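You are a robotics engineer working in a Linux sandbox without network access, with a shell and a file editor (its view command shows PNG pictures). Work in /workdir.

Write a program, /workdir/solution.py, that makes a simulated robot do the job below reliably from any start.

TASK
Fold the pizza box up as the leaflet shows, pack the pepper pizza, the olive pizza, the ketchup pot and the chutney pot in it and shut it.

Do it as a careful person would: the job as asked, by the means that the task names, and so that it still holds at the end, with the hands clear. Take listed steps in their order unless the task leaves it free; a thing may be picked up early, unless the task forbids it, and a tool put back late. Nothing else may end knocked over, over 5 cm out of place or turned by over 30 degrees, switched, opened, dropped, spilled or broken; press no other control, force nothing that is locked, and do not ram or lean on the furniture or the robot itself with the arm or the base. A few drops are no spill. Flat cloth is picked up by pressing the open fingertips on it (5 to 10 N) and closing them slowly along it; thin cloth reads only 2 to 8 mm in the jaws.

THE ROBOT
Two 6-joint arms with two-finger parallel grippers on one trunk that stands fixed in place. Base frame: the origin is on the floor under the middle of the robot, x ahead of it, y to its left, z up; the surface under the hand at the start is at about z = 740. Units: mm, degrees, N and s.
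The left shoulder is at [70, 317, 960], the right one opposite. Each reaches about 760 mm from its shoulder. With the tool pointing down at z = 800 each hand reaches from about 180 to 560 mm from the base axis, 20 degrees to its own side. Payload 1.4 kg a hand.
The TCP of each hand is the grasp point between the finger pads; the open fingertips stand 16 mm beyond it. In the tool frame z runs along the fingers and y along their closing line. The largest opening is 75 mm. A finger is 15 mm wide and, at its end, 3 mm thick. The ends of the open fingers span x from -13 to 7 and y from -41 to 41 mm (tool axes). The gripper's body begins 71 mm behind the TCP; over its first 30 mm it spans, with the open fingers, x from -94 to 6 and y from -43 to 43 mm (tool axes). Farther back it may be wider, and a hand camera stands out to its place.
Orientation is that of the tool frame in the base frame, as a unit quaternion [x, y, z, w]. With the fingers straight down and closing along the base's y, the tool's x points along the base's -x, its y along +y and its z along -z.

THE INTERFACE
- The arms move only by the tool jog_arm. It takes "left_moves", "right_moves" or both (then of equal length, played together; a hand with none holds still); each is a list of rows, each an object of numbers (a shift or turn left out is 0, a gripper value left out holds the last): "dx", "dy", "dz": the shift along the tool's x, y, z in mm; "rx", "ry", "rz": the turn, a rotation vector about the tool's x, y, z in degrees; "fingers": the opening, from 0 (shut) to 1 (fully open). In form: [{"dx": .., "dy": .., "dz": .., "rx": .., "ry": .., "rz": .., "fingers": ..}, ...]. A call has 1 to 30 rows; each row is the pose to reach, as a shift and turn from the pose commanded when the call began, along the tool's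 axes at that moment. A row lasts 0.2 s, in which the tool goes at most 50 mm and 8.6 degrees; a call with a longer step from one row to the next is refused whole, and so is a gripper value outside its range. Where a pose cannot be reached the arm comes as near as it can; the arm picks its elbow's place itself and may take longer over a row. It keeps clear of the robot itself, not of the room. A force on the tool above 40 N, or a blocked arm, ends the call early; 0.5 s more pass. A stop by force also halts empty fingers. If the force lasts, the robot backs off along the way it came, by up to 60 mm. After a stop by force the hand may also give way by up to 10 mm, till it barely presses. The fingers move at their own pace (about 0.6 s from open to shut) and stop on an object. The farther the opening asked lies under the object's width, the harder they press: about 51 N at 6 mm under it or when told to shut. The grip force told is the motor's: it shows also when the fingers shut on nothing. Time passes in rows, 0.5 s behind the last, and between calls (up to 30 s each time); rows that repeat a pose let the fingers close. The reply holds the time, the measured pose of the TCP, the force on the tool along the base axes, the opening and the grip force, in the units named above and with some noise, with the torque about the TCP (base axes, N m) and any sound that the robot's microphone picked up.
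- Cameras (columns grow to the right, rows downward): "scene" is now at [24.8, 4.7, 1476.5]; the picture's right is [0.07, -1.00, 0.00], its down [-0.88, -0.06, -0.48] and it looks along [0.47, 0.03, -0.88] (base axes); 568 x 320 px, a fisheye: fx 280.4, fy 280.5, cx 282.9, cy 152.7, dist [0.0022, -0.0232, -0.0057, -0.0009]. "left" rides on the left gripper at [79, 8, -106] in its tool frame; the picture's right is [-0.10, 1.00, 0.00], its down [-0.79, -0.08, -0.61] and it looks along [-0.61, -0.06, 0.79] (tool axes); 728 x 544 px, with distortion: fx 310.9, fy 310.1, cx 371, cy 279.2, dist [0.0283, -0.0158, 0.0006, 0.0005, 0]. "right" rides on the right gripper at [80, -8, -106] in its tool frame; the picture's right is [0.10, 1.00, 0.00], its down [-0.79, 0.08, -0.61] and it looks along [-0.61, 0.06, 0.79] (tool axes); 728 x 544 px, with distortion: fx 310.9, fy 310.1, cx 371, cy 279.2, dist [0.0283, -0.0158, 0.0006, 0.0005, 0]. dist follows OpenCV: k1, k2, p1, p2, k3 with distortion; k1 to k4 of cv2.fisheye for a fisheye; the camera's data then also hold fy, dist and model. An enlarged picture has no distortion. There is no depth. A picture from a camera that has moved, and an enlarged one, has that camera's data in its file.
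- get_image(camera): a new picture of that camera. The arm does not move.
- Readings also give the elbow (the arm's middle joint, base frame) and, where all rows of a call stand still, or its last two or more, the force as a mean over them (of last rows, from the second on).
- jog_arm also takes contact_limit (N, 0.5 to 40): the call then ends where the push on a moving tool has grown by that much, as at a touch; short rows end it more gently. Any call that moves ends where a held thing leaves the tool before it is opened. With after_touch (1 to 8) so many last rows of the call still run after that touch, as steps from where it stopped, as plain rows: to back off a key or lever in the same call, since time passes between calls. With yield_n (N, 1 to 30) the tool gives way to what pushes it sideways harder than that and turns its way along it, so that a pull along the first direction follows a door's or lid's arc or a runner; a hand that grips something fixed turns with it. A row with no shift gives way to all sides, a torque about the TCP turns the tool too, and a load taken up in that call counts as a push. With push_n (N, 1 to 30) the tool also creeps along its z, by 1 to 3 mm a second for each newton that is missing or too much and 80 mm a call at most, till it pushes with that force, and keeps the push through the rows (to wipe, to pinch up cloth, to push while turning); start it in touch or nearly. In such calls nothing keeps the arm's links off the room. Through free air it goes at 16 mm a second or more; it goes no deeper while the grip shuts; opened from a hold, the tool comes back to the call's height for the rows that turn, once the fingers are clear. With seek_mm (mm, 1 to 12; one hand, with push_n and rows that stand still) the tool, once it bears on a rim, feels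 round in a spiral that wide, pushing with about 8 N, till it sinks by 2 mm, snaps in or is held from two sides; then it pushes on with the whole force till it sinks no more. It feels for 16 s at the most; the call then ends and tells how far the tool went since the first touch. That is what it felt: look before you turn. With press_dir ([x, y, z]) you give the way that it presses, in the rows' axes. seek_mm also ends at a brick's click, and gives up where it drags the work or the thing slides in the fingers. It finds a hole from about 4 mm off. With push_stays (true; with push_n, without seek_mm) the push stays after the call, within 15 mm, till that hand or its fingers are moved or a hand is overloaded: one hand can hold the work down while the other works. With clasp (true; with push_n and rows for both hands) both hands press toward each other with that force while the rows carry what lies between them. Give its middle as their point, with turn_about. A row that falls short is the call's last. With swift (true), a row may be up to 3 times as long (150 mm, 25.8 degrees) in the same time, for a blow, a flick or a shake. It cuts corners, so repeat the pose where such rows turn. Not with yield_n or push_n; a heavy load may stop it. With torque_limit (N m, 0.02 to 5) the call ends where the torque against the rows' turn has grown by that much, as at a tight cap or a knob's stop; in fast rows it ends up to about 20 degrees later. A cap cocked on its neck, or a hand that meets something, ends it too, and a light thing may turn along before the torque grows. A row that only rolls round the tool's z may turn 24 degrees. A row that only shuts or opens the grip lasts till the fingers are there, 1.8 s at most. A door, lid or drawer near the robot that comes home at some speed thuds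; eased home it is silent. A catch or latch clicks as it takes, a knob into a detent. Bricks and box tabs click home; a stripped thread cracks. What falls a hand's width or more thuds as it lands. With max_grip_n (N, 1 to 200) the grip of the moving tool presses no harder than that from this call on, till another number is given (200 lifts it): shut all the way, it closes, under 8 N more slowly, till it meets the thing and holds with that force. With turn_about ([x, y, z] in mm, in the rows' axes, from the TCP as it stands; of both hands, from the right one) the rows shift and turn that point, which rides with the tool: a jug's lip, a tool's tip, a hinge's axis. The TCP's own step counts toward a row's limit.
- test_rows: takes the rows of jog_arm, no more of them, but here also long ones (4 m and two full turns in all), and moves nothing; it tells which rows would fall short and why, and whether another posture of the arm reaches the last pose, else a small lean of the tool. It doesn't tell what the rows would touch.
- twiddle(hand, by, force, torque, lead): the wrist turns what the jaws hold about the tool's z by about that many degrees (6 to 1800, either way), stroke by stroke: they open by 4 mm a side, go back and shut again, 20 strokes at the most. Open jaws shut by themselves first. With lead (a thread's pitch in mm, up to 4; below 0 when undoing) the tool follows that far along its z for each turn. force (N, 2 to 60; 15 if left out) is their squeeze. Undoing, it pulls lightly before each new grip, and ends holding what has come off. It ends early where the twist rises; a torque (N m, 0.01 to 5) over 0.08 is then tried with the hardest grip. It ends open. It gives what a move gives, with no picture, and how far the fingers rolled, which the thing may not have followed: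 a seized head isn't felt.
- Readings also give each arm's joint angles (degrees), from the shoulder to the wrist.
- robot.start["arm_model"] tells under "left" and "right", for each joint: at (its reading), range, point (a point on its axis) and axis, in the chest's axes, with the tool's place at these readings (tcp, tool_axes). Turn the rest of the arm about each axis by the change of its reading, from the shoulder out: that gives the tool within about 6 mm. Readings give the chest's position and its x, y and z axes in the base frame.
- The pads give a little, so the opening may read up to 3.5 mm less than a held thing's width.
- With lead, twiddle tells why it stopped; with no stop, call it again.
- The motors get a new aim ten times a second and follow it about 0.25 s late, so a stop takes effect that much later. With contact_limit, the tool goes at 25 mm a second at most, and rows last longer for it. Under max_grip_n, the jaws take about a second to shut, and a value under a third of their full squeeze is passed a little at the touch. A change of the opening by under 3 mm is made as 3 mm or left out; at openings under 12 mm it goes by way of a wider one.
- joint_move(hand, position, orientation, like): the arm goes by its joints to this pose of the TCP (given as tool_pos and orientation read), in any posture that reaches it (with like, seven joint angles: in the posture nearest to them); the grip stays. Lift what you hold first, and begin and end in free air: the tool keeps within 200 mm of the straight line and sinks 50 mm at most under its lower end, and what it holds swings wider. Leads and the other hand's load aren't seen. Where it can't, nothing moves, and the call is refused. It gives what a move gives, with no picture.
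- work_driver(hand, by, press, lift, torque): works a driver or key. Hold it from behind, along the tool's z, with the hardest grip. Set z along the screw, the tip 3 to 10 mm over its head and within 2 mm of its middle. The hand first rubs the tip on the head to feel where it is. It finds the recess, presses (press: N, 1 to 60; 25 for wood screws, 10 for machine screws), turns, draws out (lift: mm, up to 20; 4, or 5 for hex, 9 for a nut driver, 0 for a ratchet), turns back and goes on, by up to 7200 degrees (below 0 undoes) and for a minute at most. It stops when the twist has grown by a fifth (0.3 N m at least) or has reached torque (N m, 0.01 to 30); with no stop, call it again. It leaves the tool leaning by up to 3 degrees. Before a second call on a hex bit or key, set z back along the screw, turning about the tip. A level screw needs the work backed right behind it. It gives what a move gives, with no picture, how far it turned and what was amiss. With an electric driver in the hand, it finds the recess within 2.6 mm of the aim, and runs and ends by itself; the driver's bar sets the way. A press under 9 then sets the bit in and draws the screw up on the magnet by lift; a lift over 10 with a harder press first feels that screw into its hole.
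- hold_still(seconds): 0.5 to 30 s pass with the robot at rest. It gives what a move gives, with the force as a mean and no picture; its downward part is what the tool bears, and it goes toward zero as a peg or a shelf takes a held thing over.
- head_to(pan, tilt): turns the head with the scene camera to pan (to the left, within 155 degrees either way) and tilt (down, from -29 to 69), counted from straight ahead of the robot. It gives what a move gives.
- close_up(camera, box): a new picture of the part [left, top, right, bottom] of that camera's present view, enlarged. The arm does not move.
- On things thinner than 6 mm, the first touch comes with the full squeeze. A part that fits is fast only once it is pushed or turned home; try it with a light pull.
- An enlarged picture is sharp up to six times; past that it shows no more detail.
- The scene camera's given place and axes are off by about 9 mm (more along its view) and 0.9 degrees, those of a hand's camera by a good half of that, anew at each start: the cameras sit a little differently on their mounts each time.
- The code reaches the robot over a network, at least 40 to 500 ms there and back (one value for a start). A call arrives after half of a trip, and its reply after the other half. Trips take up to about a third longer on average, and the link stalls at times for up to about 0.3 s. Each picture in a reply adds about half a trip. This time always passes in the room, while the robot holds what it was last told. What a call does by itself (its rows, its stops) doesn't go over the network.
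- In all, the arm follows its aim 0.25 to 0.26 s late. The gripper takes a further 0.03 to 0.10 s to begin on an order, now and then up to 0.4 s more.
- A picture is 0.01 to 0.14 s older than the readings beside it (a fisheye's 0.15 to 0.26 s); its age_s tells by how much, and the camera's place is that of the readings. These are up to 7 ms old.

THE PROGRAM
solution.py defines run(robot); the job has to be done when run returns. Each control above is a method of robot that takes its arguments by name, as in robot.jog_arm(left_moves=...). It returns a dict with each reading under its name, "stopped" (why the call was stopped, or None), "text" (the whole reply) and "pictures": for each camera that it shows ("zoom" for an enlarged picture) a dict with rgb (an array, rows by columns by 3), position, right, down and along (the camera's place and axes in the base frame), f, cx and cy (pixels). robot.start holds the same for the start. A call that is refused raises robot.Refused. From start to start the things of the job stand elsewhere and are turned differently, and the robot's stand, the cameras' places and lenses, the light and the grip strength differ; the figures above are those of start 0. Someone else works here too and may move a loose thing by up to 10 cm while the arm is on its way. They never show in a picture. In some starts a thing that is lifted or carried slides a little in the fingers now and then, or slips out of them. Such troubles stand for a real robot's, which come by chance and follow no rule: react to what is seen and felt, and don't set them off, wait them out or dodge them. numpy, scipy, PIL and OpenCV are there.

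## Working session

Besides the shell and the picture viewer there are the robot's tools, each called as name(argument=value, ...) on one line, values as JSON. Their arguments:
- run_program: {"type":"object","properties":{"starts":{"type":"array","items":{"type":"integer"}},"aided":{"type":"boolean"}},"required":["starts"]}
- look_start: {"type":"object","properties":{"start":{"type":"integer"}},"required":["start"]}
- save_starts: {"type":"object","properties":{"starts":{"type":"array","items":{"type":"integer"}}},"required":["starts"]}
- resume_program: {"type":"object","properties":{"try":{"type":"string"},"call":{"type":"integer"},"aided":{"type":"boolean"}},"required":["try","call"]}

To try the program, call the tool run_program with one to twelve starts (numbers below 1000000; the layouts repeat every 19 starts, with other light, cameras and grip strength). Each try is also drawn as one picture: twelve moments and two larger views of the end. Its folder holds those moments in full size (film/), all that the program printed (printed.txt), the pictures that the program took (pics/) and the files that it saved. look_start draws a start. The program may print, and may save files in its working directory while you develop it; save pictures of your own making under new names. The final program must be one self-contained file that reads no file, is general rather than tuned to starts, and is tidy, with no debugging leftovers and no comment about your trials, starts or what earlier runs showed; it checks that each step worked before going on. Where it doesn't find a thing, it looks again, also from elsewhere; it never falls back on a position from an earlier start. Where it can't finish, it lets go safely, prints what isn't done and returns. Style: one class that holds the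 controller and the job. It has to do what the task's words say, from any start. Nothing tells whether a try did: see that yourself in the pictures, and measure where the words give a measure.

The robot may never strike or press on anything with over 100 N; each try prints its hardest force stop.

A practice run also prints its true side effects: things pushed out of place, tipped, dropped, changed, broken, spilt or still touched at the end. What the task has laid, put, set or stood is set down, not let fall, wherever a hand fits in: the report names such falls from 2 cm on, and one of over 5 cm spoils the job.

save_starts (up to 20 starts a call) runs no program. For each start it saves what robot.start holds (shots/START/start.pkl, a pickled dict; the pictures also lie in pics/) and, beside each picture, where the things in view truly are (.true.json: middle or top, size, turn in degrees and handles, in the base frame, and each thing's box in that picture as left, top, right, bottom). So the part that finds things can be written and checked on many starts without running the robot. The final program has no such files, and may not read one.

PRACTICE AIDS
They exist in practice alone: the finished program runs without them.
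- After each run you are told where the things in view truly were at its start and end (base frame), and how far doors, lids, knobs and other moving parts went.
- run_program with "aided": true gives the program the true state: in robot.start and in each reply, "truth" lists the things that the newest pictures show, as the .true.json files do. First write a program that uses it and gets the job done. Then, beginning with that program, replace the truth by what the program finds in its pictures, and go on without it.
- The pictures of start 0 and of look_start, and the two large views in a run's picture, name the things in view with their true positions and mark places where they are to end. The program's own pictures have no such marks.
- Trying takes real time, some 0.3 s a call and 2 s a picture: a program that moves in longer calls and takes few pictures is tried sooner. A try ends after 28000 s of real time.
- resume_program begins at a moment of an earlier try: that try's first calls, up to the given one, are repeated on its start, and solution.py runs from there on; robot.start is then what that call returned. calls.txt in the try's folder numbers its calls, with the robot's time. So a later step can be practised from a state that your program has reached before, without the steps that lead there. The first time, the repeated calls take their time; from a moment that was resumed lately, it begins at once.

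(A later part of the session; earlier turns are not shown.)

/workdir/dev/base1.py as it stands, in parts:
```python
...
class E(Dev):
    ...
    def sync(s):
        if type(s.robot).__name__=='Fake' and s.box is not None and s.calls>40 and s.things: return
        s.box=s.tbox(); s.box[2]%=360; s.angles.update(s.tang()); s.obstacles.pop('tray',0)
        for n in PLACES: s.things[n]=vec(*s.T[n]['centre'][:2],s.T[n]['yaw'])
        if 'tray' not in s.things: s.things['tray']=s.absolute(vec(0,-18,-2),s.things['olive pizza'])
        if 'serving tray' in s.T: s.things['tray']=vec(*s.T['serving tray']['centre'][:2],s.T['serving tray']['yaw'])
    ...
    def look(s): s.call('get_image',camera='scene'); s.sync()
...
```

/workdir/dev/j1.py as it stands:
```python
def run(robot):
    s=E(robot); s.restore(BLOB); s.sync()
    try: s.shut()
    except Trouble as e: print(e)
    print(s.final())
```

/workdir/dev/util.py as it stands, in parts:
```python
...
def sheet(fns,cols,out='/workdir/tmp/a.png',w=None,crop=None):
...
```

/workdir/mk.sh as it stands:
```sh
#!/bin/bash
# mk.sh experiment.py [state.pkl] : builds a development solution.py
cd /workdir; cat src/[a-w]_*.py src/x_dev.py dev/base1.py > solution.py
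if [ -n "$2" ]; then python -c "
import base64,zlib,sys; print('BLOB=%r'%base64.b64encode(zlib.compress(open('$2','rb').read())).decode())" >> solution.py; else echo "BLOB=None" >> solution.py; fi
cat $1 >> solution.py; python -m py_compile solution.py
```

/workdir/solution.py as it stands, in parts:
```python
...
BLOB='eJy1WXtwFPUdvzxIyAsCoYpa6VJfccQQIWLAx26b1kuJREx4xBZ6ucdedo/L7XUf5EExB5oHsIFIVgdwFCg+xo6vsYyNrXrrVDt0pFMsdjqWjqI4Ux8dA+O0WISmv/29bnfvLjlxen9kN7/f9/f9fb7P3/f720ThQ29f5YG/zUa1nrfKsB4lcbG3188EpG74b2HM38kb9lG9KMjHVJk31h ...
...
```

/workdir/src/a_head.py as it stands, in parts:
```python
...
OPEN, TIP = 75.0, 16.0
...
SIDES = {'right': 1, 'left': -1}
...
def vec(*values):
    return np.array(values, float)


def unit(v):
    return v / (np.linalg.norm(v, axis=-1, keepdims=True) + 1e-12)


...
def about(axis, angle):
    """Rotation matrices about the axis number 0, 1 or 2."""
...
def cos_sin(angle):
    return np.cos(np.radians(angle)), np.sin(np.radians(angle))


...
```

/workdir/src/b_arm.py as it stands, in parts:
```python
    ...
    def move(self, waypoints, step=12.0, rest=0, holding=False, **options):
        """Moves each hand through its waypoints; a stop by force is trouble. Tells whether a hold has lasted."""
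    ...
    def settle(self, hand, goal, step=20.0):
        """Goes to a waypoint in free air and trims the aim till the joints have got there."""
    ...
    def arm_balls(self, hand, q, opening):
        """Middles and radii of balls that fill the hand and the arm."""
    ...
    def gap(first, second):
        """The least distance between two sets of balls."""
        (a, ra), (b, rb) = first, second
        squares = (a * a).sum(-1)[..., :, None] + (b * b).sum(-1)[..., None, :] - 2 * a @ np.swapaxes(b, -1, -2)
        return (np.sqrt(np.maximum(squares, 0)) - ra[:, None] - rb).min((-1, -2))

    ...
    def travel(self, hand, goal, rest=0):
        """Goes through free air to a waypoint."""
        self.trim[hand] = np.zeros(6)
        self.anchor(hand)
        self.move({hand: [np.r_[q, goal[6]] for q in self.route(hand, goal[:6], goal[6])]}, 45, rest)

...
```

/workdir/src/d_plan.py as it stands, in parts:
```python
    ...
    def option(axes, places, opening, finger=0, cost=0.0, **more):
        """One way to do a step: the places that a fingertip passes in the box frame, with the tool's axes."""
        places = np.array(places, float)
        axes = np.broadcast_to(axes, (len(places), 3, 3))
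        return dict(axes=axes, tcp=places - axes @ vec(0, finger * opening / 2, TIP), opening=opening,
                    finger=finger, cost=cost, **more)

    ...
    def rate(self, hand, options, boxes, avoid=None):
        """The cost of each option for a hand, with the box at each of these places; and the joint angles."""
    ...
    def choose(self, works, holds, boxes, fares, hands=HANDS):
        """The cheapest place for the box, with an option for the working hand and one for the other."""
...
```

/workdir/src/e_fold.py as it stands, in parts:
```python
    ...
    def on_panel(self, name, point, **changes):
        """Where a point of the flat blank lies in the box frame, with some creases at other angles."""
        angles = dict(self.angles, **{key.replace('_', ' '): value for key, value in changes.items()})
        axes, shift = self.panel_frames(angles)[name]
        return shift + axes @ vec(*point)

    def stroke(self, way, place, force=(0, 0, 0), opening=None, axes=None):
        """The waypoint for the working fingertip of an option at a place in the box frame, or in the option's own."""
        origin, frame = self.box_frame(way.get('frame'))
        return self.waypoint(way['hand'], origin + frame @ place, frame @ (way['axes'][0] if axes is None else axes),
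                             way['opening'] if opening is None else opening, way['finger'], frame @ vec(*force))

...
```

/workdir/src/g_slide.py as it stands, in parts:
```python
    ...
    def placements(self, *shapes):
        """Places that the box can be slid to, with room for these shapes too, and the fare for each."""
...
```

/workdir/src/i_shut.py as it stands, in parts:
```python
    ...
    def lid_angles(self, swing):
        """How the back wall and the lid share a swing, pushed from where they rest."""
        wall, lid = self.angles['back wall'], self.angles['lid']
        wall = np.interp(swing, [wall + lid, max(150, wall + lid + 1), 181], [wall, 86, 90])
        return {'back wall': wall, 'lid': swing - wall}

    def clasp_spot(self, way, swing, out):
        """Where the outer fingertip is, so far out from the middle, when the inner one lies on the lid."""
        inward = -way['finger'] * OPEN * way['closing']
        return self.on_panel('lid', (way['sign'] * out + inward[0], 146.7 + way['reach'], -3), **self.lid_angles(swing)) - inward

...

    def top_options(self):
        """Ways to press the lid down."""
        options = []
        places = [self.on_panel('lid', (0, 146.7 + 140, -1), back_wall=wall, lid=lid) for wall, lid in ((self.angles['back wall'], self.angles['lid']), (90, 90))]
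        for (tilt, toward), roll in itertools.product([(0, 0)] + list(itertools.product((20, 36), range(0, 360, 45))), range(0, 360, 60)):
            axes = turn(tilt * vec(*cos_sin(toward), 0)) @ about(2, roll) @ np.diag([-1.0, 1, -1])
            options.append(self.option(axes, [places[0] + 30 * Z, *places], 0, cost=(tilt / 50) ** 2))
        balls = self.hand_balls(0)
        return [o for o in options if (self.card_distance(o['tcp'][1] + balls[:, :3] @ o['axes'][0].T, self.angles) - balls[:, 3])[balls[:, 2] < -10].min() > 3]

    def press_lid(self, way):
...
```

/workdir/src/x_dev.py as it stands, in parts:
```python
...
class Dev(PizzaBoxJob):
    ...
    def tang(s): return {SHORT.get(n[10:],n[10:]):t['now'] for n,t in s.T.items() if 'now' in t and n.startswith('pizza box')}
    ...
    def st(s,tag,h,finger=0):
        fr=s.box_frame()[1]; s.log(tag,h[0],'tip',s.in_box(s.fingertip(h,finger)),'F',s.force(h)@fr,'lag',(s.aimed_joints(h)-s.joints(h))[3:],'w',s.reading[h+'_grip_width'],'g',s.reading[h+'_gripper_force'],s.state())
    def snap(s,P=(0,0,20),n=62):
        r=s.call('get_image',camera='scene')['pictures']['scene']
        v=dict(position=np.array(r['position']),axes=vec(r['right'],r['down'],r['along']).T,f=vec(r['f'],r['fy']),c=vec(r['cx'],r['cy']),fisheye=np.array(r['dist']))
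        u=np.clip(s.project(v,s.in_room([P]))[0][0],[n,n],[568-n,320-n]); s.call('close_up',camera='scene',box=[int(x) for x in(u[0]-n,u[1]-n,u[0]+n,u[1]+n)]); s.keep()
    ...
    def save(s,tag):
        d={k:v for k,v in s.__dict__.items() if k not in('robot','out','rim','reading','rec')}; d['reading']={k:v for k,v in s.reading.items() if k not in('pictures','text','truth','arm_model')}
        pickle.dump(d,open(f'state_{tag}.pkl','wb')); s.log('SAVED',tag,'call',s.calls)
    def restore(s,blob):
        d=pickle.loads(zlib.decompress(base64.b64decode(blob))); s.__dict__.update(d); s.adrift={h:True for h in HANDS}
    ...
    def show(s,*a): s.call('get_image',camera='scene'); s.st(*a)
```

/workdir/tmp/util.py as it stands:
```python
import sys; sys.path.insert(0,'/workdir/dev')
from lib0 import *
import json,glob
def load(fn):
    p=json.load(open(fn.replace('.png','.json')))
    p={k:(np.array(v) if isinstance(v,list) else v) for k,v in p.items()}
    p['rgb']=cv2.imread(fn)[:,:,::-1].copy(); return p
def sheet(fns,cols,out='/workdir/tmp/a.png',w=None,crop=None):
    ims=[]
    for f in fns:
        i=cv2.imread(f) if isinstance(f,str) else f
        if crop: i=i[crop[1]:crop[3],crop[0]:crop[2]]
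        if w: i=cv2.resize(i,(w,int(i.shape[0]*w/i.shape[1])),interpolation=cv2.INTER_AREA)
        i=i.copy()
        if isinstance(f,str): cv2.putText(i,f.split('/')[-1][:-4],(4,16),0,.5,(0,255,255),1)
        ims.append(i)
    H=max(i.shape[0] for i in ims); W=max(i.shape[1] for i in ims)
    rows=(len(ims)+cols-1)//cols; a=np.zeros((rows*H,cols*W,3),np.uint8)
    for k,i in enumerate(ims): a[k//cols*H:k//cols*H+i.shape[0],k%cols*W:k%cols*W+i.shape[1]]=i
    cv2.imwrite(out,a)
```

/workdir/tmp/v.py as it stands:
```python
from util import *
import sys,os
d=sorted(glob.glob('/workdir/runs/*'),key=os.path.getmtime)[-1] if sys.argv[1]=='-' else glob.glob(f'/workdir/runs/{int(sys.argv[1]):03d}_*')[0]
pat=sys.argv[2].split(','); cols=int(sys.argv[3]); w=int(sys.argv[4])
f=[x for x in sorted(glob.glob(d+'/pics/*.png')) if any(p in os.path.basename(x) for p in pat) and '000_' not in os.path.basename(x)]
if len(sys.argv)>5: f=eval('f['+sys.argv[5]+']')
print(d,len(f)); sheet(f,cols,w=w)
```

resume_program(try="059_start8", call=929, aided=true)

```text
start 8: the program ran to its end; ended at 1749 s after 60 calls; force stops 0; side effects: box lid is still touched; box flap is still touched; picture: runs/061_start8/film.png
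truly, at the start (base frame, mm): pizza box middle [340.0, -9.0, 741.0], turned 137.0 degrees; pepper pizza middle [720.0, -13.0, 755.0], turned 178.0 degrees; pizza box inside top [338.0, -10.0, 743.0], turned 137.0 degrees; olive pizza middle [719.0, 73.0, 755.0], turned -178.0 degrees; ketchup pot middle [757.0, 181.0, 760.0], turned -180.0 degrees; chutney pot middle [681.0, 181.0, 760.0], turned -180.0 degrees; pizza box back wall middle [256.0, -98.0, 741.0], turned to -0.0 degrees (shut 90.0, open 0.0); pizza box left back ear middle [349.0, -184.0, 741.0], turned to 0.0 degrees (shut 90.0, open 0.0); pizza box left side middle [432.0, -96.0, 741.0], turned to 0.0 degrees (shut 90.0, open 0.0); pizza box lid middle [177.0, -183.0, 741.0], turned to 0.0 degrees (shut 90.0, open 0.0); pizza box left lid wing middle [259.0, -265.0, 741.0], turned to 0.0 degrees (shut 90.0, open 0.0); pizza box right front ear middle [331.0, 167.0, 741.0], turned to -0.0 degrees (shut 90.0, open 0.0); pizza box right back ear middle [164.0, -11.0, 741.0], turned to 0.0 degrees (shut 90.0, open 0.0); pizza box right side middle [247.0, 77.0, 741.0], turned to 0.0 degrees (shut 90.0, open 0.0); pizza box right lid wing middle [89.0, -106.0, 741.0], turned to 0.0 degrees (shut 90.0, open 0.0); box leaflet middle [530.0, -304.0, 873.0], turned -144.0 degrees
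truly, at the end (base frame, mm): pizza box middle [456.0, 78.0, 746.0], turned 162.0 degrees; ketchup pot middle [398.0, 58.0, 765.0], turned 129.0 degrees; chutney pot middle [428.0, 129.0, 765.0], turned -145.0 degrees; pizza box left lid wing middle [557.0, 21.0, 838.0], turned to 47.3 degrees (shut 90.0, open 0.0); pizza box right lid wing middle [371.0, 85.0, 844.0], turned to 120.7 degrees (shut 90.0, open 0.0); pizza box lid middle [450.0, 45.0, 852.0], turned to 62.1 degrees (shut 90.0, open 0.0); pizza box lid flap middle [474.0, 115.0, 888.0], turned to 120.2 degrees (shut 90.0, open 0.0); pizza box left back ear middle [497.0, -34.0, 767.0], turned to 89.2 degrees (shut 90.0, open 0.0); pizza box left side middle [553.0, 46.0, 767.0], turned to 91.5 degrees (shut 90.0, open 0.0); pizza box right side middle [361.0, 110.0, 775.0], turned to 91.6 degrees (shut 90.0, open 0.0); pizza box wall top middle [487.0, 166.0, 796.0], turned to 85.8 degrees (shut 90.0, open 0.0); pizza box back wall middle [425.0, -18.0, 770.0], turned to 79.5 degrees (shut 90.0, open 0.0); pizza box inner wall middle [485.0, 163.0, 772.0], turned to 93.4 degrees (shut 90.0, open 0.0); pizza box right back ear middle [359.0, 13.0, 773.0], turned to 91.0 degrees (shut 90.0, open 0.0); pizza box front wall middle [487.0, 170.0, 771.0], turned to 89.5 degrees (shut 90.0, open 0.0); serving tray middle [718.0, 85.0, 747.0], turned 179.0 degrees
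truly, parts that move: pizza box back wall turns from 90 (shut) to 0 (open) degrees: -0 at the start, -0 to 83.5 on the way, 79.5 at the end; pizza box left back ear turns from 90 (shut) to 0 (open) degrees: 0 at the start, 0 to 89.2 on the way, 89.2 at the end; pizza box left side turns from 90 (shut) to 0 (open) degrees: 0 at the start, 0 to 91.5 on the way, 91.5 at the end; pizza box lid turns from 90 (shut) to 0 (open) degrees: 0 at the start, 0 to 62.1 on the way, 62.1 at the end; pizza box left lid wing turns from 90 (shut) to 0 (open) degrees: 0 at the start, 0 to 59.2 on the way, 47.3 at the end; pizza box right front ear turns from 90 (shut) to 0 (open) degrees: -0 at the start, -0 to -0 on the way, -0 at the end; pizza box right back ear turns from 90 (shut) to 0 (open) degrees: 0 at the start, 0 to 120.2 on the way, 91 at the end; pizza box right side turns from 90 (shut) to 0 (open) degrees: 0 at the start, 0 to 91.8 on the way, 91.6 at the end
the arm was stopped: stopped in row 4 (left hand): the arm was blocked (hand on something outside); the commanded pose is now the measured one
BW=80 LBE=88 LS=91 L=62 LW=47 RFE=90 RBE=91 RS=92 RW=121 FW=90 WT=86 LFE=90 IW=93 F=120 box[456.  78. 162.] tilt2
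```

```bash
cd /workdir; tmp/l 61; cd tmp && python v.py 61 zoom 4 400
```

```text
930 plan ((2.259416541834), ([419., 28., 139])) 8 8
938 slid l [100.3 -0.8 31.9] F [1.3 0.3 0.1] w 2.4 g 24.6 box[424 31 140]
940 slid to [419 28 139] [424 31 139]
940 plan ((0.5011417664788553), ([424., 31., 139])) [{'hand': 'left', 'reach': 145, 'info': (28, 1)}, {'hand': 'right', 'reach': 145, 'info': (22, -1)}]
943 above l [147.7 139.8 215.6] F [3.9 -3.5 -1.8] w 74.5 g 0.1 box[424 31 139]
948 behind l [134.6 145.8 157.7] F [-2.8 3 1.5] w 74.5 g 0.0
951 above r [-145.5 149.4 212.4] F [6.1 3.5 -1.8] w 74.8 g 0.1
957 behind r [-135.2 144.4 158.8] F [5.1 5 -1.2] w 74.8 g 0.0
961 95 l [136.4 88.5 167] F [-5 4 0.8] w 74.5 g 0.1 L=41
961 r [-133 88.3 169.1] F [4.2 5.9 -1.8] w 74.8 g 0.1
963 swung l [136 62.9 167.2] F [-5.1 3.3 0.6] w 74.5 g 0.1 L=44
963 r [-132 62.3 168.8] F [4.7 7.3 -1.9] w 74.8 g 0.0
970 SAVED beside call 970
972 half l [112.3 43.7 165.9] F [7.6 -2.2 -0.2] w 74.8 g 0.7 BW=65 L=47 LW=59 RW=54 box[428 28 144]
972 r [-112.7 48.3 162.3] F [-6.1 -4.8 0.7] w 74.8 g 0.6
974 clasp l [80.9 40.8 167.5] F [16.9 -2.2 -2.8] w 75.1 g 2.9 L=44 RW=116 box[415 48 153]
974 r [-89.4 43.2 160.4] F [-10.6 1.4 -0.6] w 75.1 g 1.5
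978 130 l [70.9 -5.1 153.9] F [4 2.6 5.2] w 75.1 g 2.5 BW=70 L=58 RBE=91 RW=110 box[412 48 157] tilt8
978 r [-94.5 -9.3 145.5] F [-6.4 8.3 0.7] w 75.1 g 1.4 tilt8
980 145 l [58.1 -41.9 139.2] F [10.9 3.3 12.1] w 75.1 g 2.3 BW=76 RBE=119 RS=92 box[429 61 158] tilt12
980 r [-98 -50.8 134.1] F [-9.3 10.7 13.7] w 75.1 g 1.8 tilt12
984 156 l [50.8 -64.1 123.6] F [18.5 4.7 20] w 75.1 g 2.5 BW=78 LW=52 RBE=116 RW=118 box[450 70 159] tilt10
984 r [-99.2 -77.4 123.8] F [-13.3 10.9 23.1] w 75.1 g 1.3 tilt10
986 free l [84.8 -57.7 110.1] F [-6.1 1.2 2.4] w 75.1 g 2.9 BW=84 L=52 LW=48 RBE=89 RW=120 box[445 81 161] tilt3
986 r [-120.3 -62.8 98.1] F [-0.2 -1.5 1.5] w 74.8 g 0.0 tilt3
989 STOPPED stopped in row 4 (left hand): the arm was blocked (hand on something outside)
989 KEY jog_arm stops so far 1
989 KEY jog_arm stopped in row 4 (left hand) the arm was blocked (hand on something outside)

/workdir/runs/061_start8 6
```

View /workdir/tmp/a.png

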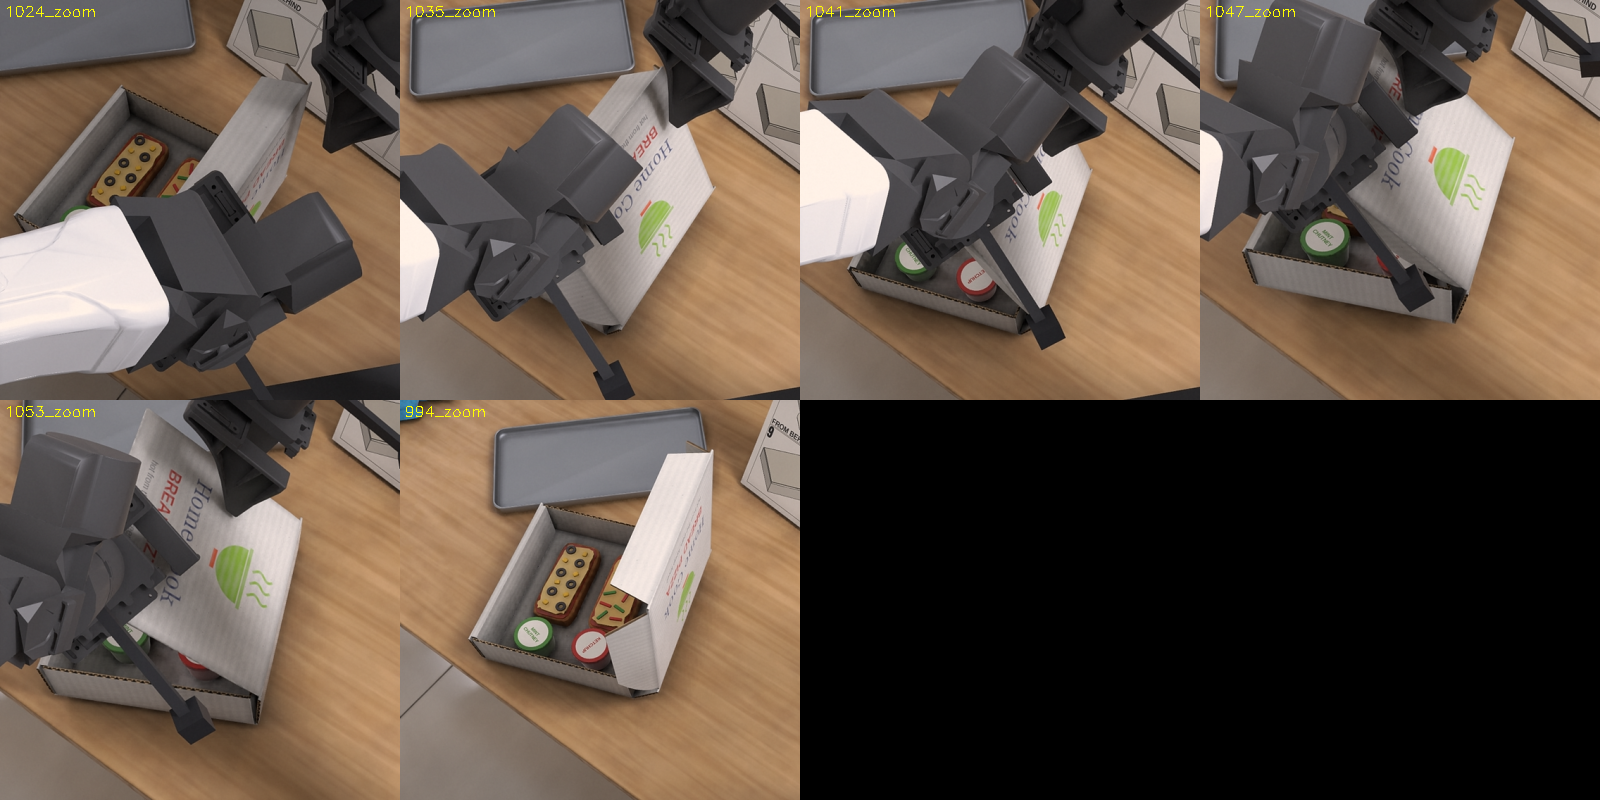

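```bash
cd /workdir/tmp && cat util.py | head -40; cat ../src/c_see.py; python -c "
from util import *
d='/workdir/runs/061_start8/pics/'
sheet([d+'1024_zoom.png',d+'1035_zoom.png',d+'1041_zoom.png',d+'1047_zoom.png'],2,w=750)"
```

```text
import sys; sys.path.insert(0,'/workdir/dev')
from lib0 import *
import json,glob
def load(fn):
    p=json.load(open(fn.replace('.png','.json')))
    p={k:(np.array(v) if isinstance(v,list) else v) for k,v in p.items()}
    p['rgb']=cv2.imread(fn)[:,:,::-1].copy(); return p
def sheet(fns,cols,out='/workdir/tmp/a.png',w=None,crop=None):
    ims=[]
    for f in fns:
        i=cv2.imread(f) if isinstance(f,str) else f
        if crop: i=i[crop[1]:crop[3],crop[0]:crop[2]]
        if w: i=cv2.resize(i,(w,int(i.shape[0]*w/i.shape[1])),interpolation=cv2.INTER_AREA)
        i=i.copy()
        if isinstance(f,str): cv2.putText(i,f.split('/')[-1][:-4],(4,16),0,.5,(0,255,255),1)
        ims.append(i)
    H=max(i.shape[0] for i in ims); W=max(i.shape[1] for i in ims)
    rows=(len(ims)+cols-1)//cols; a=np.zeros((rows*H,cols*W,3),np.uint8)
    for k,i in enumerate(ims): a[k//cols*H:k//cols*H+i.shape[0],k%cols*W:k%cols*W+i.shape[1]]=i
    cv2.imwrite(out,a)
def scatter(x,y,c=None,title='',W=400,H=300):
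    a=np.full((H,W,3),255,np.uint8); x=np.array(x,float); y=np.array(y,float)
    lo=np.array([x.min(),y.min()]); hi=np.array([x.max(),y.max()])+1e-9
    def px(u,v): return int(20+(u-lo[0])/(hi[0]-lo[0])*(W-40)),int(H-20-(v-lo[1])/(hi[1]-lo[1])*(H-50))
    cv2.line(a,px(0,lo[1]),px(0,hi[1]),(200,200,200)); cv2.line(a,px(lo[0],0),px(hi[0],0),(200,200,200))
    for i in range(len(x)): cv2.circle(a,px(x[i],y[i]),2,[(200,0,0),(0,0,220),(0,150,0),(0,150,200),(150,0,150)][0 if c is None else int(c[i])%5],-1)
    cv2.putText(a,f'{title} x[{lo[0]:.2f},{hi[0]:.2f}] y[{lo[1]:.2f},{hi[1]:.2f}]',(4,16),0,.42,(0,0,0),1); return a

    # ---------------------------------------------------------------- pictures

    def picture(self, camera):
        """A hand camera's picture without distortion, and with the camera's calibrated place."""
        raw = self.call('get_image', camera=camera)['pictures'][camera]
        lens = vec([raw['f'], 0, raw['cx']], [0, raw['fy'], raw['cy']], [0, 0, 1])
        position, axes = self.read_pose(camera)
        view = {'rgb': cv2.undistort(raw['rgb'], lens, np.array(raw['dist'])), 'camera': camera,
                'f': vec(raw['f'], raw['fy']), 'c': vec(raw['cx'], raw['cy']),
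                'q': self.solve(camera, position, axes), 'opening': self.reading[camera + '_grip_width'],
                'given': ((raw['position'] - position) @ axes, axes.T @ vec(raw['right'], raw['down'], raw['along']).T)}
        view['position'], view['axes'] = self.camera_pose(view, self.offsets[camera], self.mounts[camera])
        return view

    def camera_pose(self, view, offsets, mount):
        position, axes = view['given'][0] + mount[:3], turn(mount[3:]) @ view['given'][1]
        if view['camera'] == 'scene':
            return position, axes
        tcp, tool, _ = self.chain(view['camera'], view['q'] + offsets)
        return tcp + tool @ position, tool @ axes

    @staticmethod
    def project(view, points, slack=None):
        """Pixels and depths of points; the slack shifts and turns the camera."""
        position, axes = view['position'], view['axes']
        if slack is not None:
            position, axes = position + slack[..., None, :3], turn(slack[..., 3:]) @ axes
        local = (points - position) @ axes
        depth = np.maximum(local[..., 2], 1e-3)
        if 'fisheye' not in view:
            return local[..., :2] / depth[..., None] * view['f'] + view['c'], depth
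        aside = np.hypot(local[..., 0], local[..., 1]) + 1e-9
        angle = np.arctan2(aside, local[..., 2])
        radius = angle * np.polyval(np.r_[view['fisheye'][::-1], 1], angle ** 2)
        return local[..., :2] * (radius / aside)[..., None] * view['f'] + view['c'], depth

    @staticmethod
    def sample(image, pixels, order=1, outside=0.0):
        return map_coordinates(image, [pixels[..., 1], pixels[..., 0]], order=order, cval=outside)

    def fit_flat(self, view, spread):
        """Fits a camera's shift and turn to the outline of the flat blank. Gives them, their weights and the
        number of outline points that agree."""
        _, places, outward = self.rim
        origin, frame = self.box_frame()
        points, normals = origin + (places + CARD / 2 * Z) @ frame.T, outward @ frame.T
        rgb = view['rgb'].astype(np.float32)
        blue = cv2.GaussianBlur(rgb[..., 2], (0, 0), 0.7)
        dark = cv2.morphologyEx((rgb.max(2) < 0.45 * np.percentile(blue, 85)).astype(np.uint8), cv2.MORPH_OPEN, np.ones((9, 9)))
        hidden = cv2.dilate(dark, np.ones((9, 9)))
        size = vec(*blue.shape[::-1])

        def outline(slack, every=1):
            pixels, depth = self.project(view, points[::every], slack)
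            along = unit(self.project(view, points[::every] + np.cross(Z, normals[::every]), slack)[0] - pixels + 1e-9)
            across = np.stack([-along[..., 1], along[..., 0]], -1)
            return pixels, along, across, (depth > 30) & ((pixels > 5) & (pixels < size - 5)).all(-1)

        def refine(slack):
            for reach in (20, 14, 9, 6, 4, 3):
                pixels, along, across, seen = outline(slack)
                steps = np.arange(-reach - 1, reach + 1.1, 0.5)
                line = pixels[:, None] + across[:, None] * steps[:, None]
                profile = np.mean([self.sample(blue, line + shift * along[:, None]) for shift in (-2, 0, 2)], 0)
                drop = (profile[:, :-4] - profile[:, 4:]) * (self.sample(hidden, line[:, 2:-2], 0, 1) == 0)
                steps = steps[2:-2]
                best = np.argmax(np.minimum(drop, 60) * np.exp(-(steps / reach) ** 2 / 2) + 0.05 * drop, 1)
                peak = drop[np.arange(len(best)), best]
                seen &= peak > 15
                weight = np.maximum(drop - peak[:, None] / 2, 0) * (abs(steps - steps[best][:, None]) < 2.1)
                target = (pixels * across).sum(1) + weight @ steps / (weight.sum(1) + 1e-9)
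                for _ in range(5):
                    trials = slack + np.vstack([np.zeros(6), 0.01 * np.eye(6)])
                    errors = (self.project(view, points[seen], trials)[0] * across[seen]).sum(-1) - target[seen]
                    slopes = (errors[1:] - errors[0]) / 0.01
                    trust = 1 / (1 + (errors[0] / max(reach / 5, 0.7)) ** 2) ** 2
                    prior = np.diag(1.5 * reach / spread ** 2)
                    weights = slopes * trust @ slopes.T
                    slack = slack - np.linalg.solve(weights + prior, slopes * trust @ errors[0] + prior @ slack)
            return slack, weights, int((abs(errors[0]) < 1).sum())

        guesses = self.random.normal(size=(2500, 6)) * spread * self.random.uniform(0.3, 1.2, (2500, 1))
        pixels, _, across, seen = outline(guesses, 4)
        soft = cv2.GaussianBlur(blue, (0, 0), 4)
        drop = self.sample(soft, pixels - 7 * across) - self.sample(soft, pixels + 7 * across)
        score = (np.clip(drop, -15, 45) * seen * (self.sample(hidden, pixels, 0, 1) == 0)).sum(1)
        return max((refine(guess) for guess in guesses[np.argsort(-score)[:4]]), key=lambda fit: fit[2])

    def fingertip_pixels(self, views):
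        """Where the tips of the open fingers show: they stay dark in all pictures of that hand."""
        grey = np.max([view['rgb'].mean(2) for view in views], 0).astype(np.float32)
        tcp, tool, _ = self.chain(views[-1]['camera'], views[-1]['q'] + self.offsets[views[-1]['camera']])
        found = []
        for pixel in self.project(views[-1], tcp + vec([7, -39, TIP], [7, 39, TIP]) @ tool.T)[0]:
            left, top = pixel.astype(int) - 36
            window = cv2.resize(grey[top:top + 86, left:left + 72], None, fx=4, fy=4, interpolation=cv2.INTER_CUBIC)
            dark = window < (np.percentile(window[-60:], 15) + np.percentile(window, 70)) / 2
            labels = cv2.connectedComponents(cv2.morphologyEx(dark.astype(np.uint8), cv2.MORPH_OPEN, np.ones((9, 9))))[1]
            rows, columns = np.nonzero(labels == 1 + np.bincount(labels[-8:].ravel(), minlength=2)[1:].argmax())
            if len(rows) == 0 or rows.min() == 0:
                return None
            found.append([left + (columns[rows < rows.min() + 10].mean() + 0.5) / 4 - 0.5, top + rows.min() / 4 - 0.5])
        return np.array(found)

    def hand_errors(self, fits, tips, offsets, mount, box):
        """Weighted misfits of a hand's calibration with its pictures of the blank."""
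        errors = [offsets / [1.5, 1.5, 2, 3, 3, 3], mount / [5, 5, 6, 0.5, 0.5, 0.5]]
        origin, frame = self.box_frame(box)
        for view, position, axes, whiten in fits:
            p, r = self.camera_pose(view, offsets, mount)
            errors.append(whiten @ np.r_[p - origin - frame @ position, turn_vector(r @ (frame @ axes).T)])
        if tips is not None:
            camera = dict(view, position=view['given'][0] + mount[:3], axes=turn(mount[3:]) @ view['given'][1])
            errors.append((self.project(camera, vec([7, -39, TIP], [7, 39, TIP]))[0] - tips).ravel() / 0.7)
        return np.concatenate(errors)

    def measure_camera(self, view, spread):
        """A camera's pose in the box frame, by the flat blank, or None."""
        slack, weights, agreeing = self.fit_flat(view, spread)
        if agreeing < 90:
            return None
        scatter = 4 * np.linalg.inv(weights + 1e-4 * np.eye(6)) + np.diag(vec(1.2, 1.2, 1.2, 0.25, 0.25, 0.25) ** 2)
        axes = self.box_frame()[1].T @ turn(slack[3:]) @ view['axes']
        return view, self.in_box(view['position'] + slack[:3]), axes, np.linalg.inv(np.linalg.cholesky(scatter))

    def lookouts(self, hand, count):
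        """Unlike postures from which the hand's camera sees much of the blank."""
        n = 1500
        places = self.in_room(self.random.uniform([-170, -260, 90], [170, 200, 150], (n, 3)))
        tilts = self.random.uniform(-38, 38, (n, 3)) * [1, 1, 0]
        axes = turn(tilts) @ about(2, self.random.uniform(-180, 180, n)) @ np.diag([-1.0, 1, -1])
        q = self.solve(hand, places, axes)
        keep = (self.joint_margin(hand, q) > 10) & (self.clearance(hand, q, OPEN) > 45)
        q, places, axes = q[keep], places[keep], axes[keep]
        outline = self.in_room(self.rim[1][::6])
        outline = outline[outline[:, 0] > PLATFORM[1, 0]]
        local = ((outline - places[:, None]) @ axes - [80, 0, -106]) @ about(1, -37.7)
        seen = ((abs(local[..., 1]) < 1.1 * local[..., 2]) & (local[..., 0] < 0.85 * local[..., 2])
                & (local[..., 0] > -0.15 * local[..., 2]) & (local[..., 2] < 420)).sum(1)
        q = q[np.argsort(-seen)[:max(len(q) // 3, count)]]
        chosen = [q[0]]
        while len(chosen) < min(count, len(q)):
            distances = np.linalg.norm((q[:, None] - np.array(chosen)) * [1.5, 1.5, 1.5, 1, 1, 0.6], axis=-1)
            chosen.append(q[distances.min(1).argmax()])
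        return sorted(chosen, key=lambda posture: posture[5])

    def calibrate_hand(self, hand):
        """Finds the hand's joint offsets and its camera's mount from pictures of the flat blank."""
        views, fits, tips = [], [], None
        for q in self.lookouts(hand, 6):
            self.travel(hand, np.r_[q, OPEN], rest=2)
            views.append(self.picture(hand))
            fit = self.measure_camera(views[-1], vec(14, 14, 12, 2.6, 2.6, 2.6) * (1, 0.7, 0.5)[min(len(fits), 2)])
            if fit:
                fits.append(fit)
                tips = self.fingertip_pixels(views) if len(views) > 2 else None
                values = least_squares(lambda v: self.hand_errors(fits, tips, v[:6], v[6:], self.box), np.zeros(12),
                                       loss='soft_l1', f_scale=2).x
                self.offsets[hand], self.mounts[hand] = values[:6], values[6:]
        if len(fits) < 3:
            raise Trouble(f'the {hand} camera does not make out the blank')
        return fits, tips
```

View /workdir/tmp/a.png

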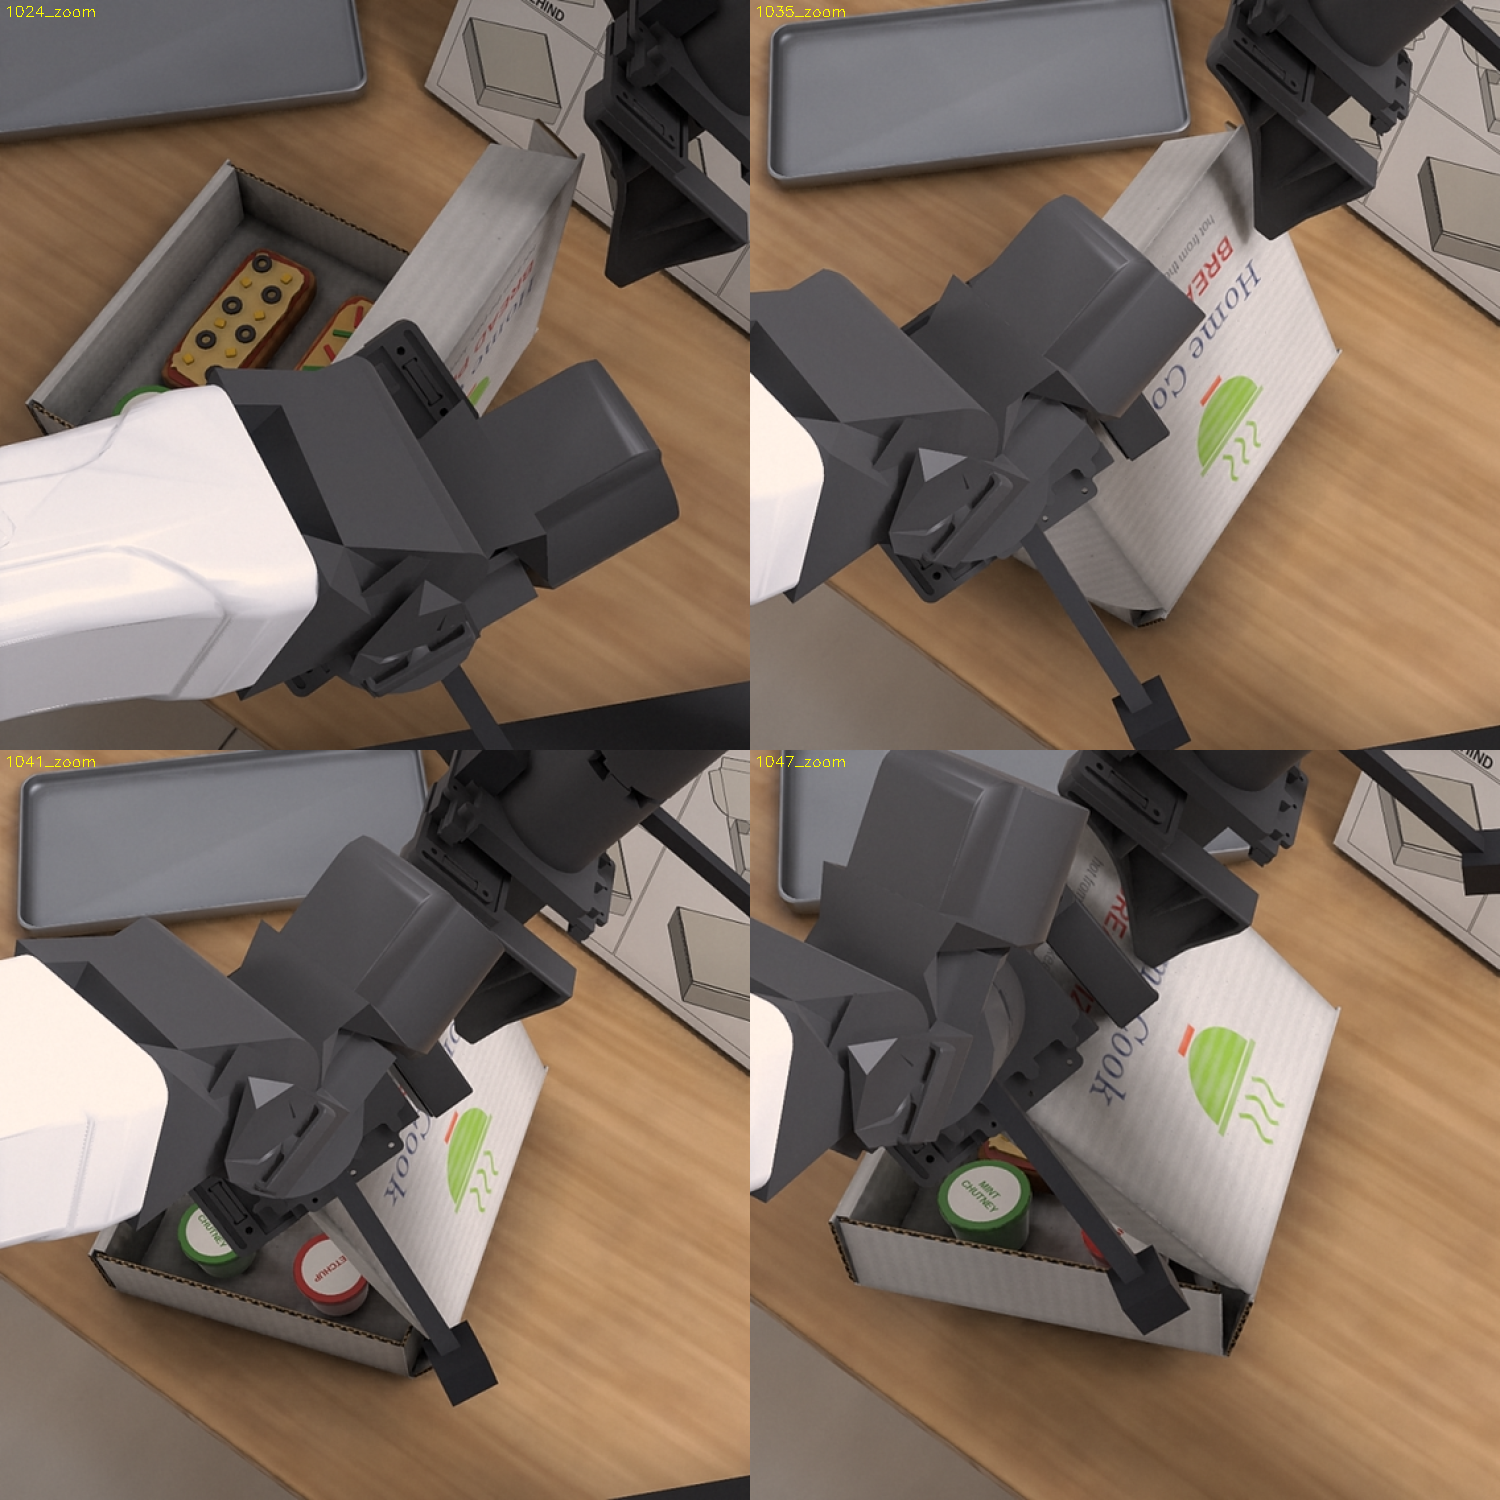

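```bash
cd /workdir && cp src/i_shut.py dev/i_shut_vclasp.py && python - <<'E'
s=open('src/i_shut.py').read()
i=s.index('    def clasp_spot'); j=s.index('    def top_options')
new='''    def clasp_spot(self, way, swing, wing):
        """Where the shut fingertips are when their flat side lies across the edge of a wing."""
        name = way['side'] + ' wing'
        edge = self.on_panel(name, (SIDES[way['side']] * 139, 146.7 + 148, 0), **self.lid_angles(swing), **{name: wing})
        return edge + way['beyond']

    def clasp_options(self, side):
        """Ways to push a wing in with the flat side of the shut fingers."""
        sign, options = SIDES[side], []
        rest, flare = self.angles['back wall'] + self.angles['lid'], self.angles[side + ' wing']
        for slant, tilt in itertools.product((32, 44, 56), (14, 19)):
            c, s = cos_sin(tilt)
            flat = -sign * c * X - s * about(0, 120) @ Z
            along = about(0, -slant) @ -Z
            along = unit(along - flat * (along @ flat))
            way = dict(side=side, beyond=24 * along - 6 * flat)
            places = [self.clasp_spot(way, *stage) for stage in ((rest, flare), (rest, 100), (150, 100))]
            options.append(self.option(np.stack([flat, np.cross(along, flat), along], 1), [places[0] + vec(sign * 25, 30, 50), *places], 0,
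                                       cost=abs(slant - 44) / 60 + (tilt - 14) / 30, info=(slant, tilt), **way))
        return options

    def clasp_lid(self, *ways):
        """Pushes both wings in, and swings the lid by them till they are inside the sides."""
        rest = self.angles['back wall'] + self.angles['lid']

        def push(way, swing, share, inward=0.0, away=0.0):
            out, flare = SIDES[way['side']] * X, self.angles[way['side'] + ' wing']
            return self.stroke(way, self.clasp_spot(way, swing, flare + share * (100 - flare)) + away * out, -inward * out)

        def go(tag, start, end, count, step):
            self.move({way['hand']: [push(way, *stage) for stage in np.linspace(start, end, count + 1)[1:]] for way in ways}, step)
            self.show(tag, ways[0]['hand']); self.st('   ', ways[1]['hand'])

        for way in ways:
            self.travel(way['hand'], self.stroke(way, way['tcp'][0] + TIP * way['axes'][0][:, 2]))
            self.settle(way['hand'], push(way, rest, 0, 0, 18))
        self.snap((0, 100, 130), 75)
        self.save('beside')
        go('touch', (rest, 0, 0, 18), (rest, 0.2, 1, 0), 3, 8)
        go('half', (rest, 0.2, 1), (rest + 6, 0.6, 5), 4, 8)
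        go('clasp', (rest + 6, 0.6, 5), (rest + 14, 1, self.CLASP), 4, 8)
        self.snap((0, 90, 130), 75)
        go('120', (rest + 14, 1, self.CLASP), (120, 1, self.CLASP), 5, 15)
        go('135', (120, 1, self.CLASP), (135, 1, self.CLASP), 4, 15)
        self.snap((0, 20, 100), 65)
        go('152', (135, 1, self.CLASP), (152, 1, self.CLASP), 4, 15)
        go('free', (152, 1, self.CLASP, 0), (152, 1, 0, 22), 4, 15)
        self.snap((0, 0, 80), 62)
        self.move({way['hand']: [self.stroke(way, self.clasp_spot(way, 152, 60) + vec(SIDES[way['side']] * 15, 0, 70))] for way in ways}, 20)
        self.show('let go', ways[0]['hand'])

'''
open('src/i_shut.py','w').write(s[:i]+new+s[j:])
b=open('dev/base1.py').read()
b=b.replace('CLASP=9','CLASP=10')
b+='''        if s.tang()['lid']>50 or type(s.robot).__name__=='Fake':
            s.look(); r=s.choose(s.top_options(),None,s.box[None],np.zeros(1)); s.press_lid(r[2])
'''
open('dev/base1.py','w').write(b)
E
./mk.sh dev/j1.py runs/059_start8/state_raised.pkl; cd tmp; python fake.py 8 | cut -c1-220
```

```text
Traceback (most recent call last):
  File "/workdir/tmp/fake.py", line 37, in <module>
    sol.run(f); os.system('grep -E "plan" log.txt; tail -1 log.txt')
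    ~~~~~~~^^^
  File "/workdir/solution.py", line 1535, in run
    try: s.shut()
         ~~~~~~^^
  File "/workdir/solution.py", line 1527, in shut
    s.look(); s.clasp_lid(*s.both(s.clasp_options('right'),s.clasp_options('left'),[])); s.look()
                           ~~~~~~^^^^^^^^^^^^^^^^^^^^^^^^^^^^^^^^^^^^^^^^^^^^^^^^^^^^^
  File "/workdir/solution.py", line 1517, in both
    if abs(r[1]-s.box).max()>1: s.shift_box(r[1])
           ~^^^
IndexError: tuple index out of range
```

```bash
cd /workdir && cat src/g_slide.py && cat > dev/j2.py <<'E'
def run(robot):
    s=E(robot); s.restore(BLOB); s.sync()
    R,L=s.clasp_options('right'),s.clasp_options('left')
    b,f=s.placements()
    for o in R: print(o['info'],o['axes'][0].T.round(2).tolist(),o['tcp'])
    cl,ql=s.rate('left',R,b); cr,qr=s.rate('right',L,b)
    t=cl.min(1)+cr.min(1); print(len(b),np.isfinite(cl.min(1)).sum(),np.isfinite(cr.min(1)).sum())
    for n in np.argsort(t)[:8]:
        g=s.gap(s.arm_balls('left',ql[n][:,None],0),s.arm_balls('right',qr[n][None],0)).min(-1)
        print(b[n],f[n].round(1),cl[n],cr[n],np.diag(g))
E
./mk.sh dev/j2.py runs/059_start8/state_raised.pkl; cd tmp; python fake.py 8 | cut -c1-220
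```

```text
    def grip_options(self, sides, ys):
        """Ways to take an upright side from above."""
        options = []
        for side, y, lean, flip in itertools.product(sides, ys, (-32, -16, 0, 16, 32), (1, -1)):
            angle, sign = self.angles[side + ' side'], SIDES[side]
            place = self.on_panel(side + ' side', (sign * 131, y, CARD / 2))
            if angle > 55 and self.things_distance(self.in_room(place - sign * 18 * X)) > 4:
                axes = self.tool_axes(-sign * X, min(90 - angle, 5), lean, flip)
                options.append(self.option(axes, [place + 55 * Z, place], 30, cost=(lean / 60) ** 2, spot=place, side=side))
        skip = [name for name in PANELS if name.endswith('side') or self.lies_flat(name, self.angles) or abs(self.angles[name]) < 20 and name.endswith('ear')]
        return self.clear_of_card(options, self.angles, skip, 4) if options else []

    def slide(self, goal):
        """Slides the box over the table by one of its sides, toward a new place."""
        boxes = np.linspace(self.box, goal, 9)
        options = self.grip_options(SIDES, (-55, 0, 55))
        plans = []
        for hand in HANDS:
            cost, q = self.rate(hand, options, boxes)
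            cost[1:][abs(np.diff(q[:, :, 1, 5], axis=0)) > 90] = np.inf
            worst = np.maximum.accumulate(cost)
            total = worst + 2.0 * np.arange(9)[::-1, None]
            total[:2] = np.inf
            last, best = np.unravel_index(total.argmin(), total.shape)
            plans.append((total[last, best], last, dict(options[best], hand=hand)))
        cost, last, way = min(plans, key=lambda plan: plan[0])
        if not np.isfinite(cost):
            raise Trouble('no hand can move the box')
        hand, place = way['hand'], way['spot']
        packed = {name: self.relative(pose, self.box) for name, pose in self.things.items() if name not in self.loose_things()}
        self.park(OTHER[hand])
        self.travel(hand, self.stroke(way, place + 55 * Z))
        self.settle(hand, self.stroke(way, place + 30 * Z))
        self.move({hand: [self.stroke(way, place), self.stroke(way, place, opening=0)]}, 12, rest=4, max_grip_n=25)
        rows = []
        for self.box in np.linspace(boxes[0], boxes[last], 16):
            rows.append(self.stroke(way, place + 3 * Z, opening=0))
        self.things.update({name: self.absolute(pose, self.box) for name, pose in packed.items()})
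        self.move({hand: rows}, 14)
        self.settle(hand, self.stroke(way, place + Z, opening=0))
        self.st('slid', hand)
        self.move({hand: [self.stroke(way, place + Z)] * 3 + [self.stroke(way, place + 55 * Z)]}, 20)
        return last == 8

    def shape_points(self, angles):
        """Points on the outlines of all panels, in the box frame."""
        points = []
        for name, (axes, shift) in self.panel_frames(angles).items():
            outline = np.array(PANELS[name][3])
            outline = np.vstack([outline, (outline + np.roll(outline, -1, 0)) / 2])
            points.append(shift + np.c_[outline, np.full(len(outline), CARD / 2)] @ axes.T)
        points = np.vstack(points)
        return points[np.unique(np.round(points / 25), axis=0, return_index=True)[1]]

    def box_room(self, boxes, angles):
        """How much room the box has at these places: from other things, and from falling off the table."""
        origin, frame = self.box_frame(boxes)
        points = origin[..., None, :] + self.shape_points(angles) @ np.swapaxes(frame, -1, -2)
        borne = origin[..., None, :] + BORNE @ np.swapaxes(frame, -1, -2)
        near = self.things_distance(points, [name for name in self.things if name not in self.loose_things()])
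        return np.minimum(np.minimum(self.room_distance(points - 6 * Z), near).min(-1), self.table_room(borne).min(-1))

    def table_room(self, points):
        normal, distance = self.table_edge
        return points[..., :2] @ normal - distance

    def placements(self, *shapes):
        """Places that the box can be slid to, with room for these shapes too, and the fare for each."""
        steps = np.arange(-240, 241, 30.0)
        moves = np.array(list(itertools.product(steps, steps, np.arange(-45, 46, 15.0))))
        moves = moves[np.hypot(moves[:, 0], moves[:, 1]) < 260]
        now = self.box_room(self.box, self.angles)
        for share in (1, 0.75, 0.5, 0.25):
            moves = moves[self.box_room(self.box + share * moves, self.angles) > min(now - 3 + 15 * share, 15)]
        moves = np.vstack([np.zeros(3), moves])
        for angles in shapes:
            moves = moves[self.box_room(self.box + moves, angles) > np.where(moves.any(1), 15, 4)]
        fares = moves.any(1) * 1.2 + np.hypot(moves[:, 0], moves[:, 1]) / 250 + abs(moves[:, 2]) / 60
        return self.box + moves, fares
(32, 14) [[-0.97, 0.21, 0.12], [0.12, 0.84, -0.53], [-0.21, -0.5, -0.84]] [[153.2 132.5 231. ]
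 [128.2 102.5 181. ]
 [ 95.4  93.1 181.6]
 [ 95.4 -54.1  82.1]]
(32, 19) [[-0.95, 0.28, 0.16], [0.16, 0.84, -0.52], [-0.28, -0.47, -0.84]] [[152.5 132.3 230.8]
 [127.5 102.3 180.8]
 [ 94.7  92.9 181.4]
 [ 94.7 -54.3  81.8]]
(44, 14) [[-0.97, 0.21, 0.12], [0.07, 0.72, -0.69], [-0.23, -0.66, -0.71]] [[153.  131.1 232. ]
 [128.  101.1 182. ]
 [ 95.3  91.7 182.6]
 [ 95.3 -55.4  83.1]]
(44, 19) [[-0.95, 0.28, 0.16], [0.09, 0.72, -0.69], [-0.31, -0.64, -0.7]] [[152.3 130.9 231.8]
 [127.3 100.9 181.8]
 [ 94.5  91.5 182.4]
 [ 94.5 -55.6  82.9]]
(56, 14) [[-0.97, 0.21, 0.12], [0.02, 0.56, -0.83], [-0.24, -0.8, -0.55]] [[153.  130.  233.3]
 [128.  100.  183.3]
 [ 95.2  90.6 183.9]
 [ 95.2 -56.5  84.4]]
(56, 19) [[-0.95, 0.28, 0.16], [0.02, 0.56, -0.83], [-0.32, -0.78, -0.54]] [[152.2 129.8 233.2]
 [127.2  99.8 183.2]
 [ 94.4  90.4 183.8]
 [ 94.4 -56.8  84.3]]
179 0 90
[479. 118. 154.] 0.0 [inf inf inf inf inf inf] [inf inf inf inf inf inf] [22.4 32.4 17.9 35.  20.6 36. ]
[329. -92. 169.] 2.5 [inf inf inf inf inf inf] [inf inf inf inf inf inf] [ -1.8 -18.1   8.4  13.2  -3.    2.2]
[329. -92. 184.] 2.7 [inf inf inf inf inf inf] [inf inf inf inf inf inf] [-12.8 -21.4 -15.9 -13.9 -19.3 -26.8]
[329. -92. 199.] 3.0 [inf inf inf inf inf inf] [inf inf inf inf inf inf] [-46.8 -22.4 -41.1 -51.  -32.4 -50.3]
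[329. -62. 169.] 2.4 [inf inf inf inf inf inf] [inf inf inf inf inf inf] [ -4.1 -22.1   7.4   7.6  -8.6  -3.7]
[329. -62. 184.] 2.6 [inf inf inf inf inf inf] [inf inf inf inf inf inf] [-15.   15.4   2.3   5.8 -12.2 -10.6]
[329. -62. 199.] 2.9 [inf inf inf inf inf inf] [inf inf inf inf inf inf] [-38.  -28.5 -47.3 -39.7 -33.2 -48.3]
[329. -32. 169.] 2.3 [inf inf inf inf inf inf] [inf inf inf inf inf inf] [-10.4  -3.4   4.6  -1.2 -13.3  -9. ]
```

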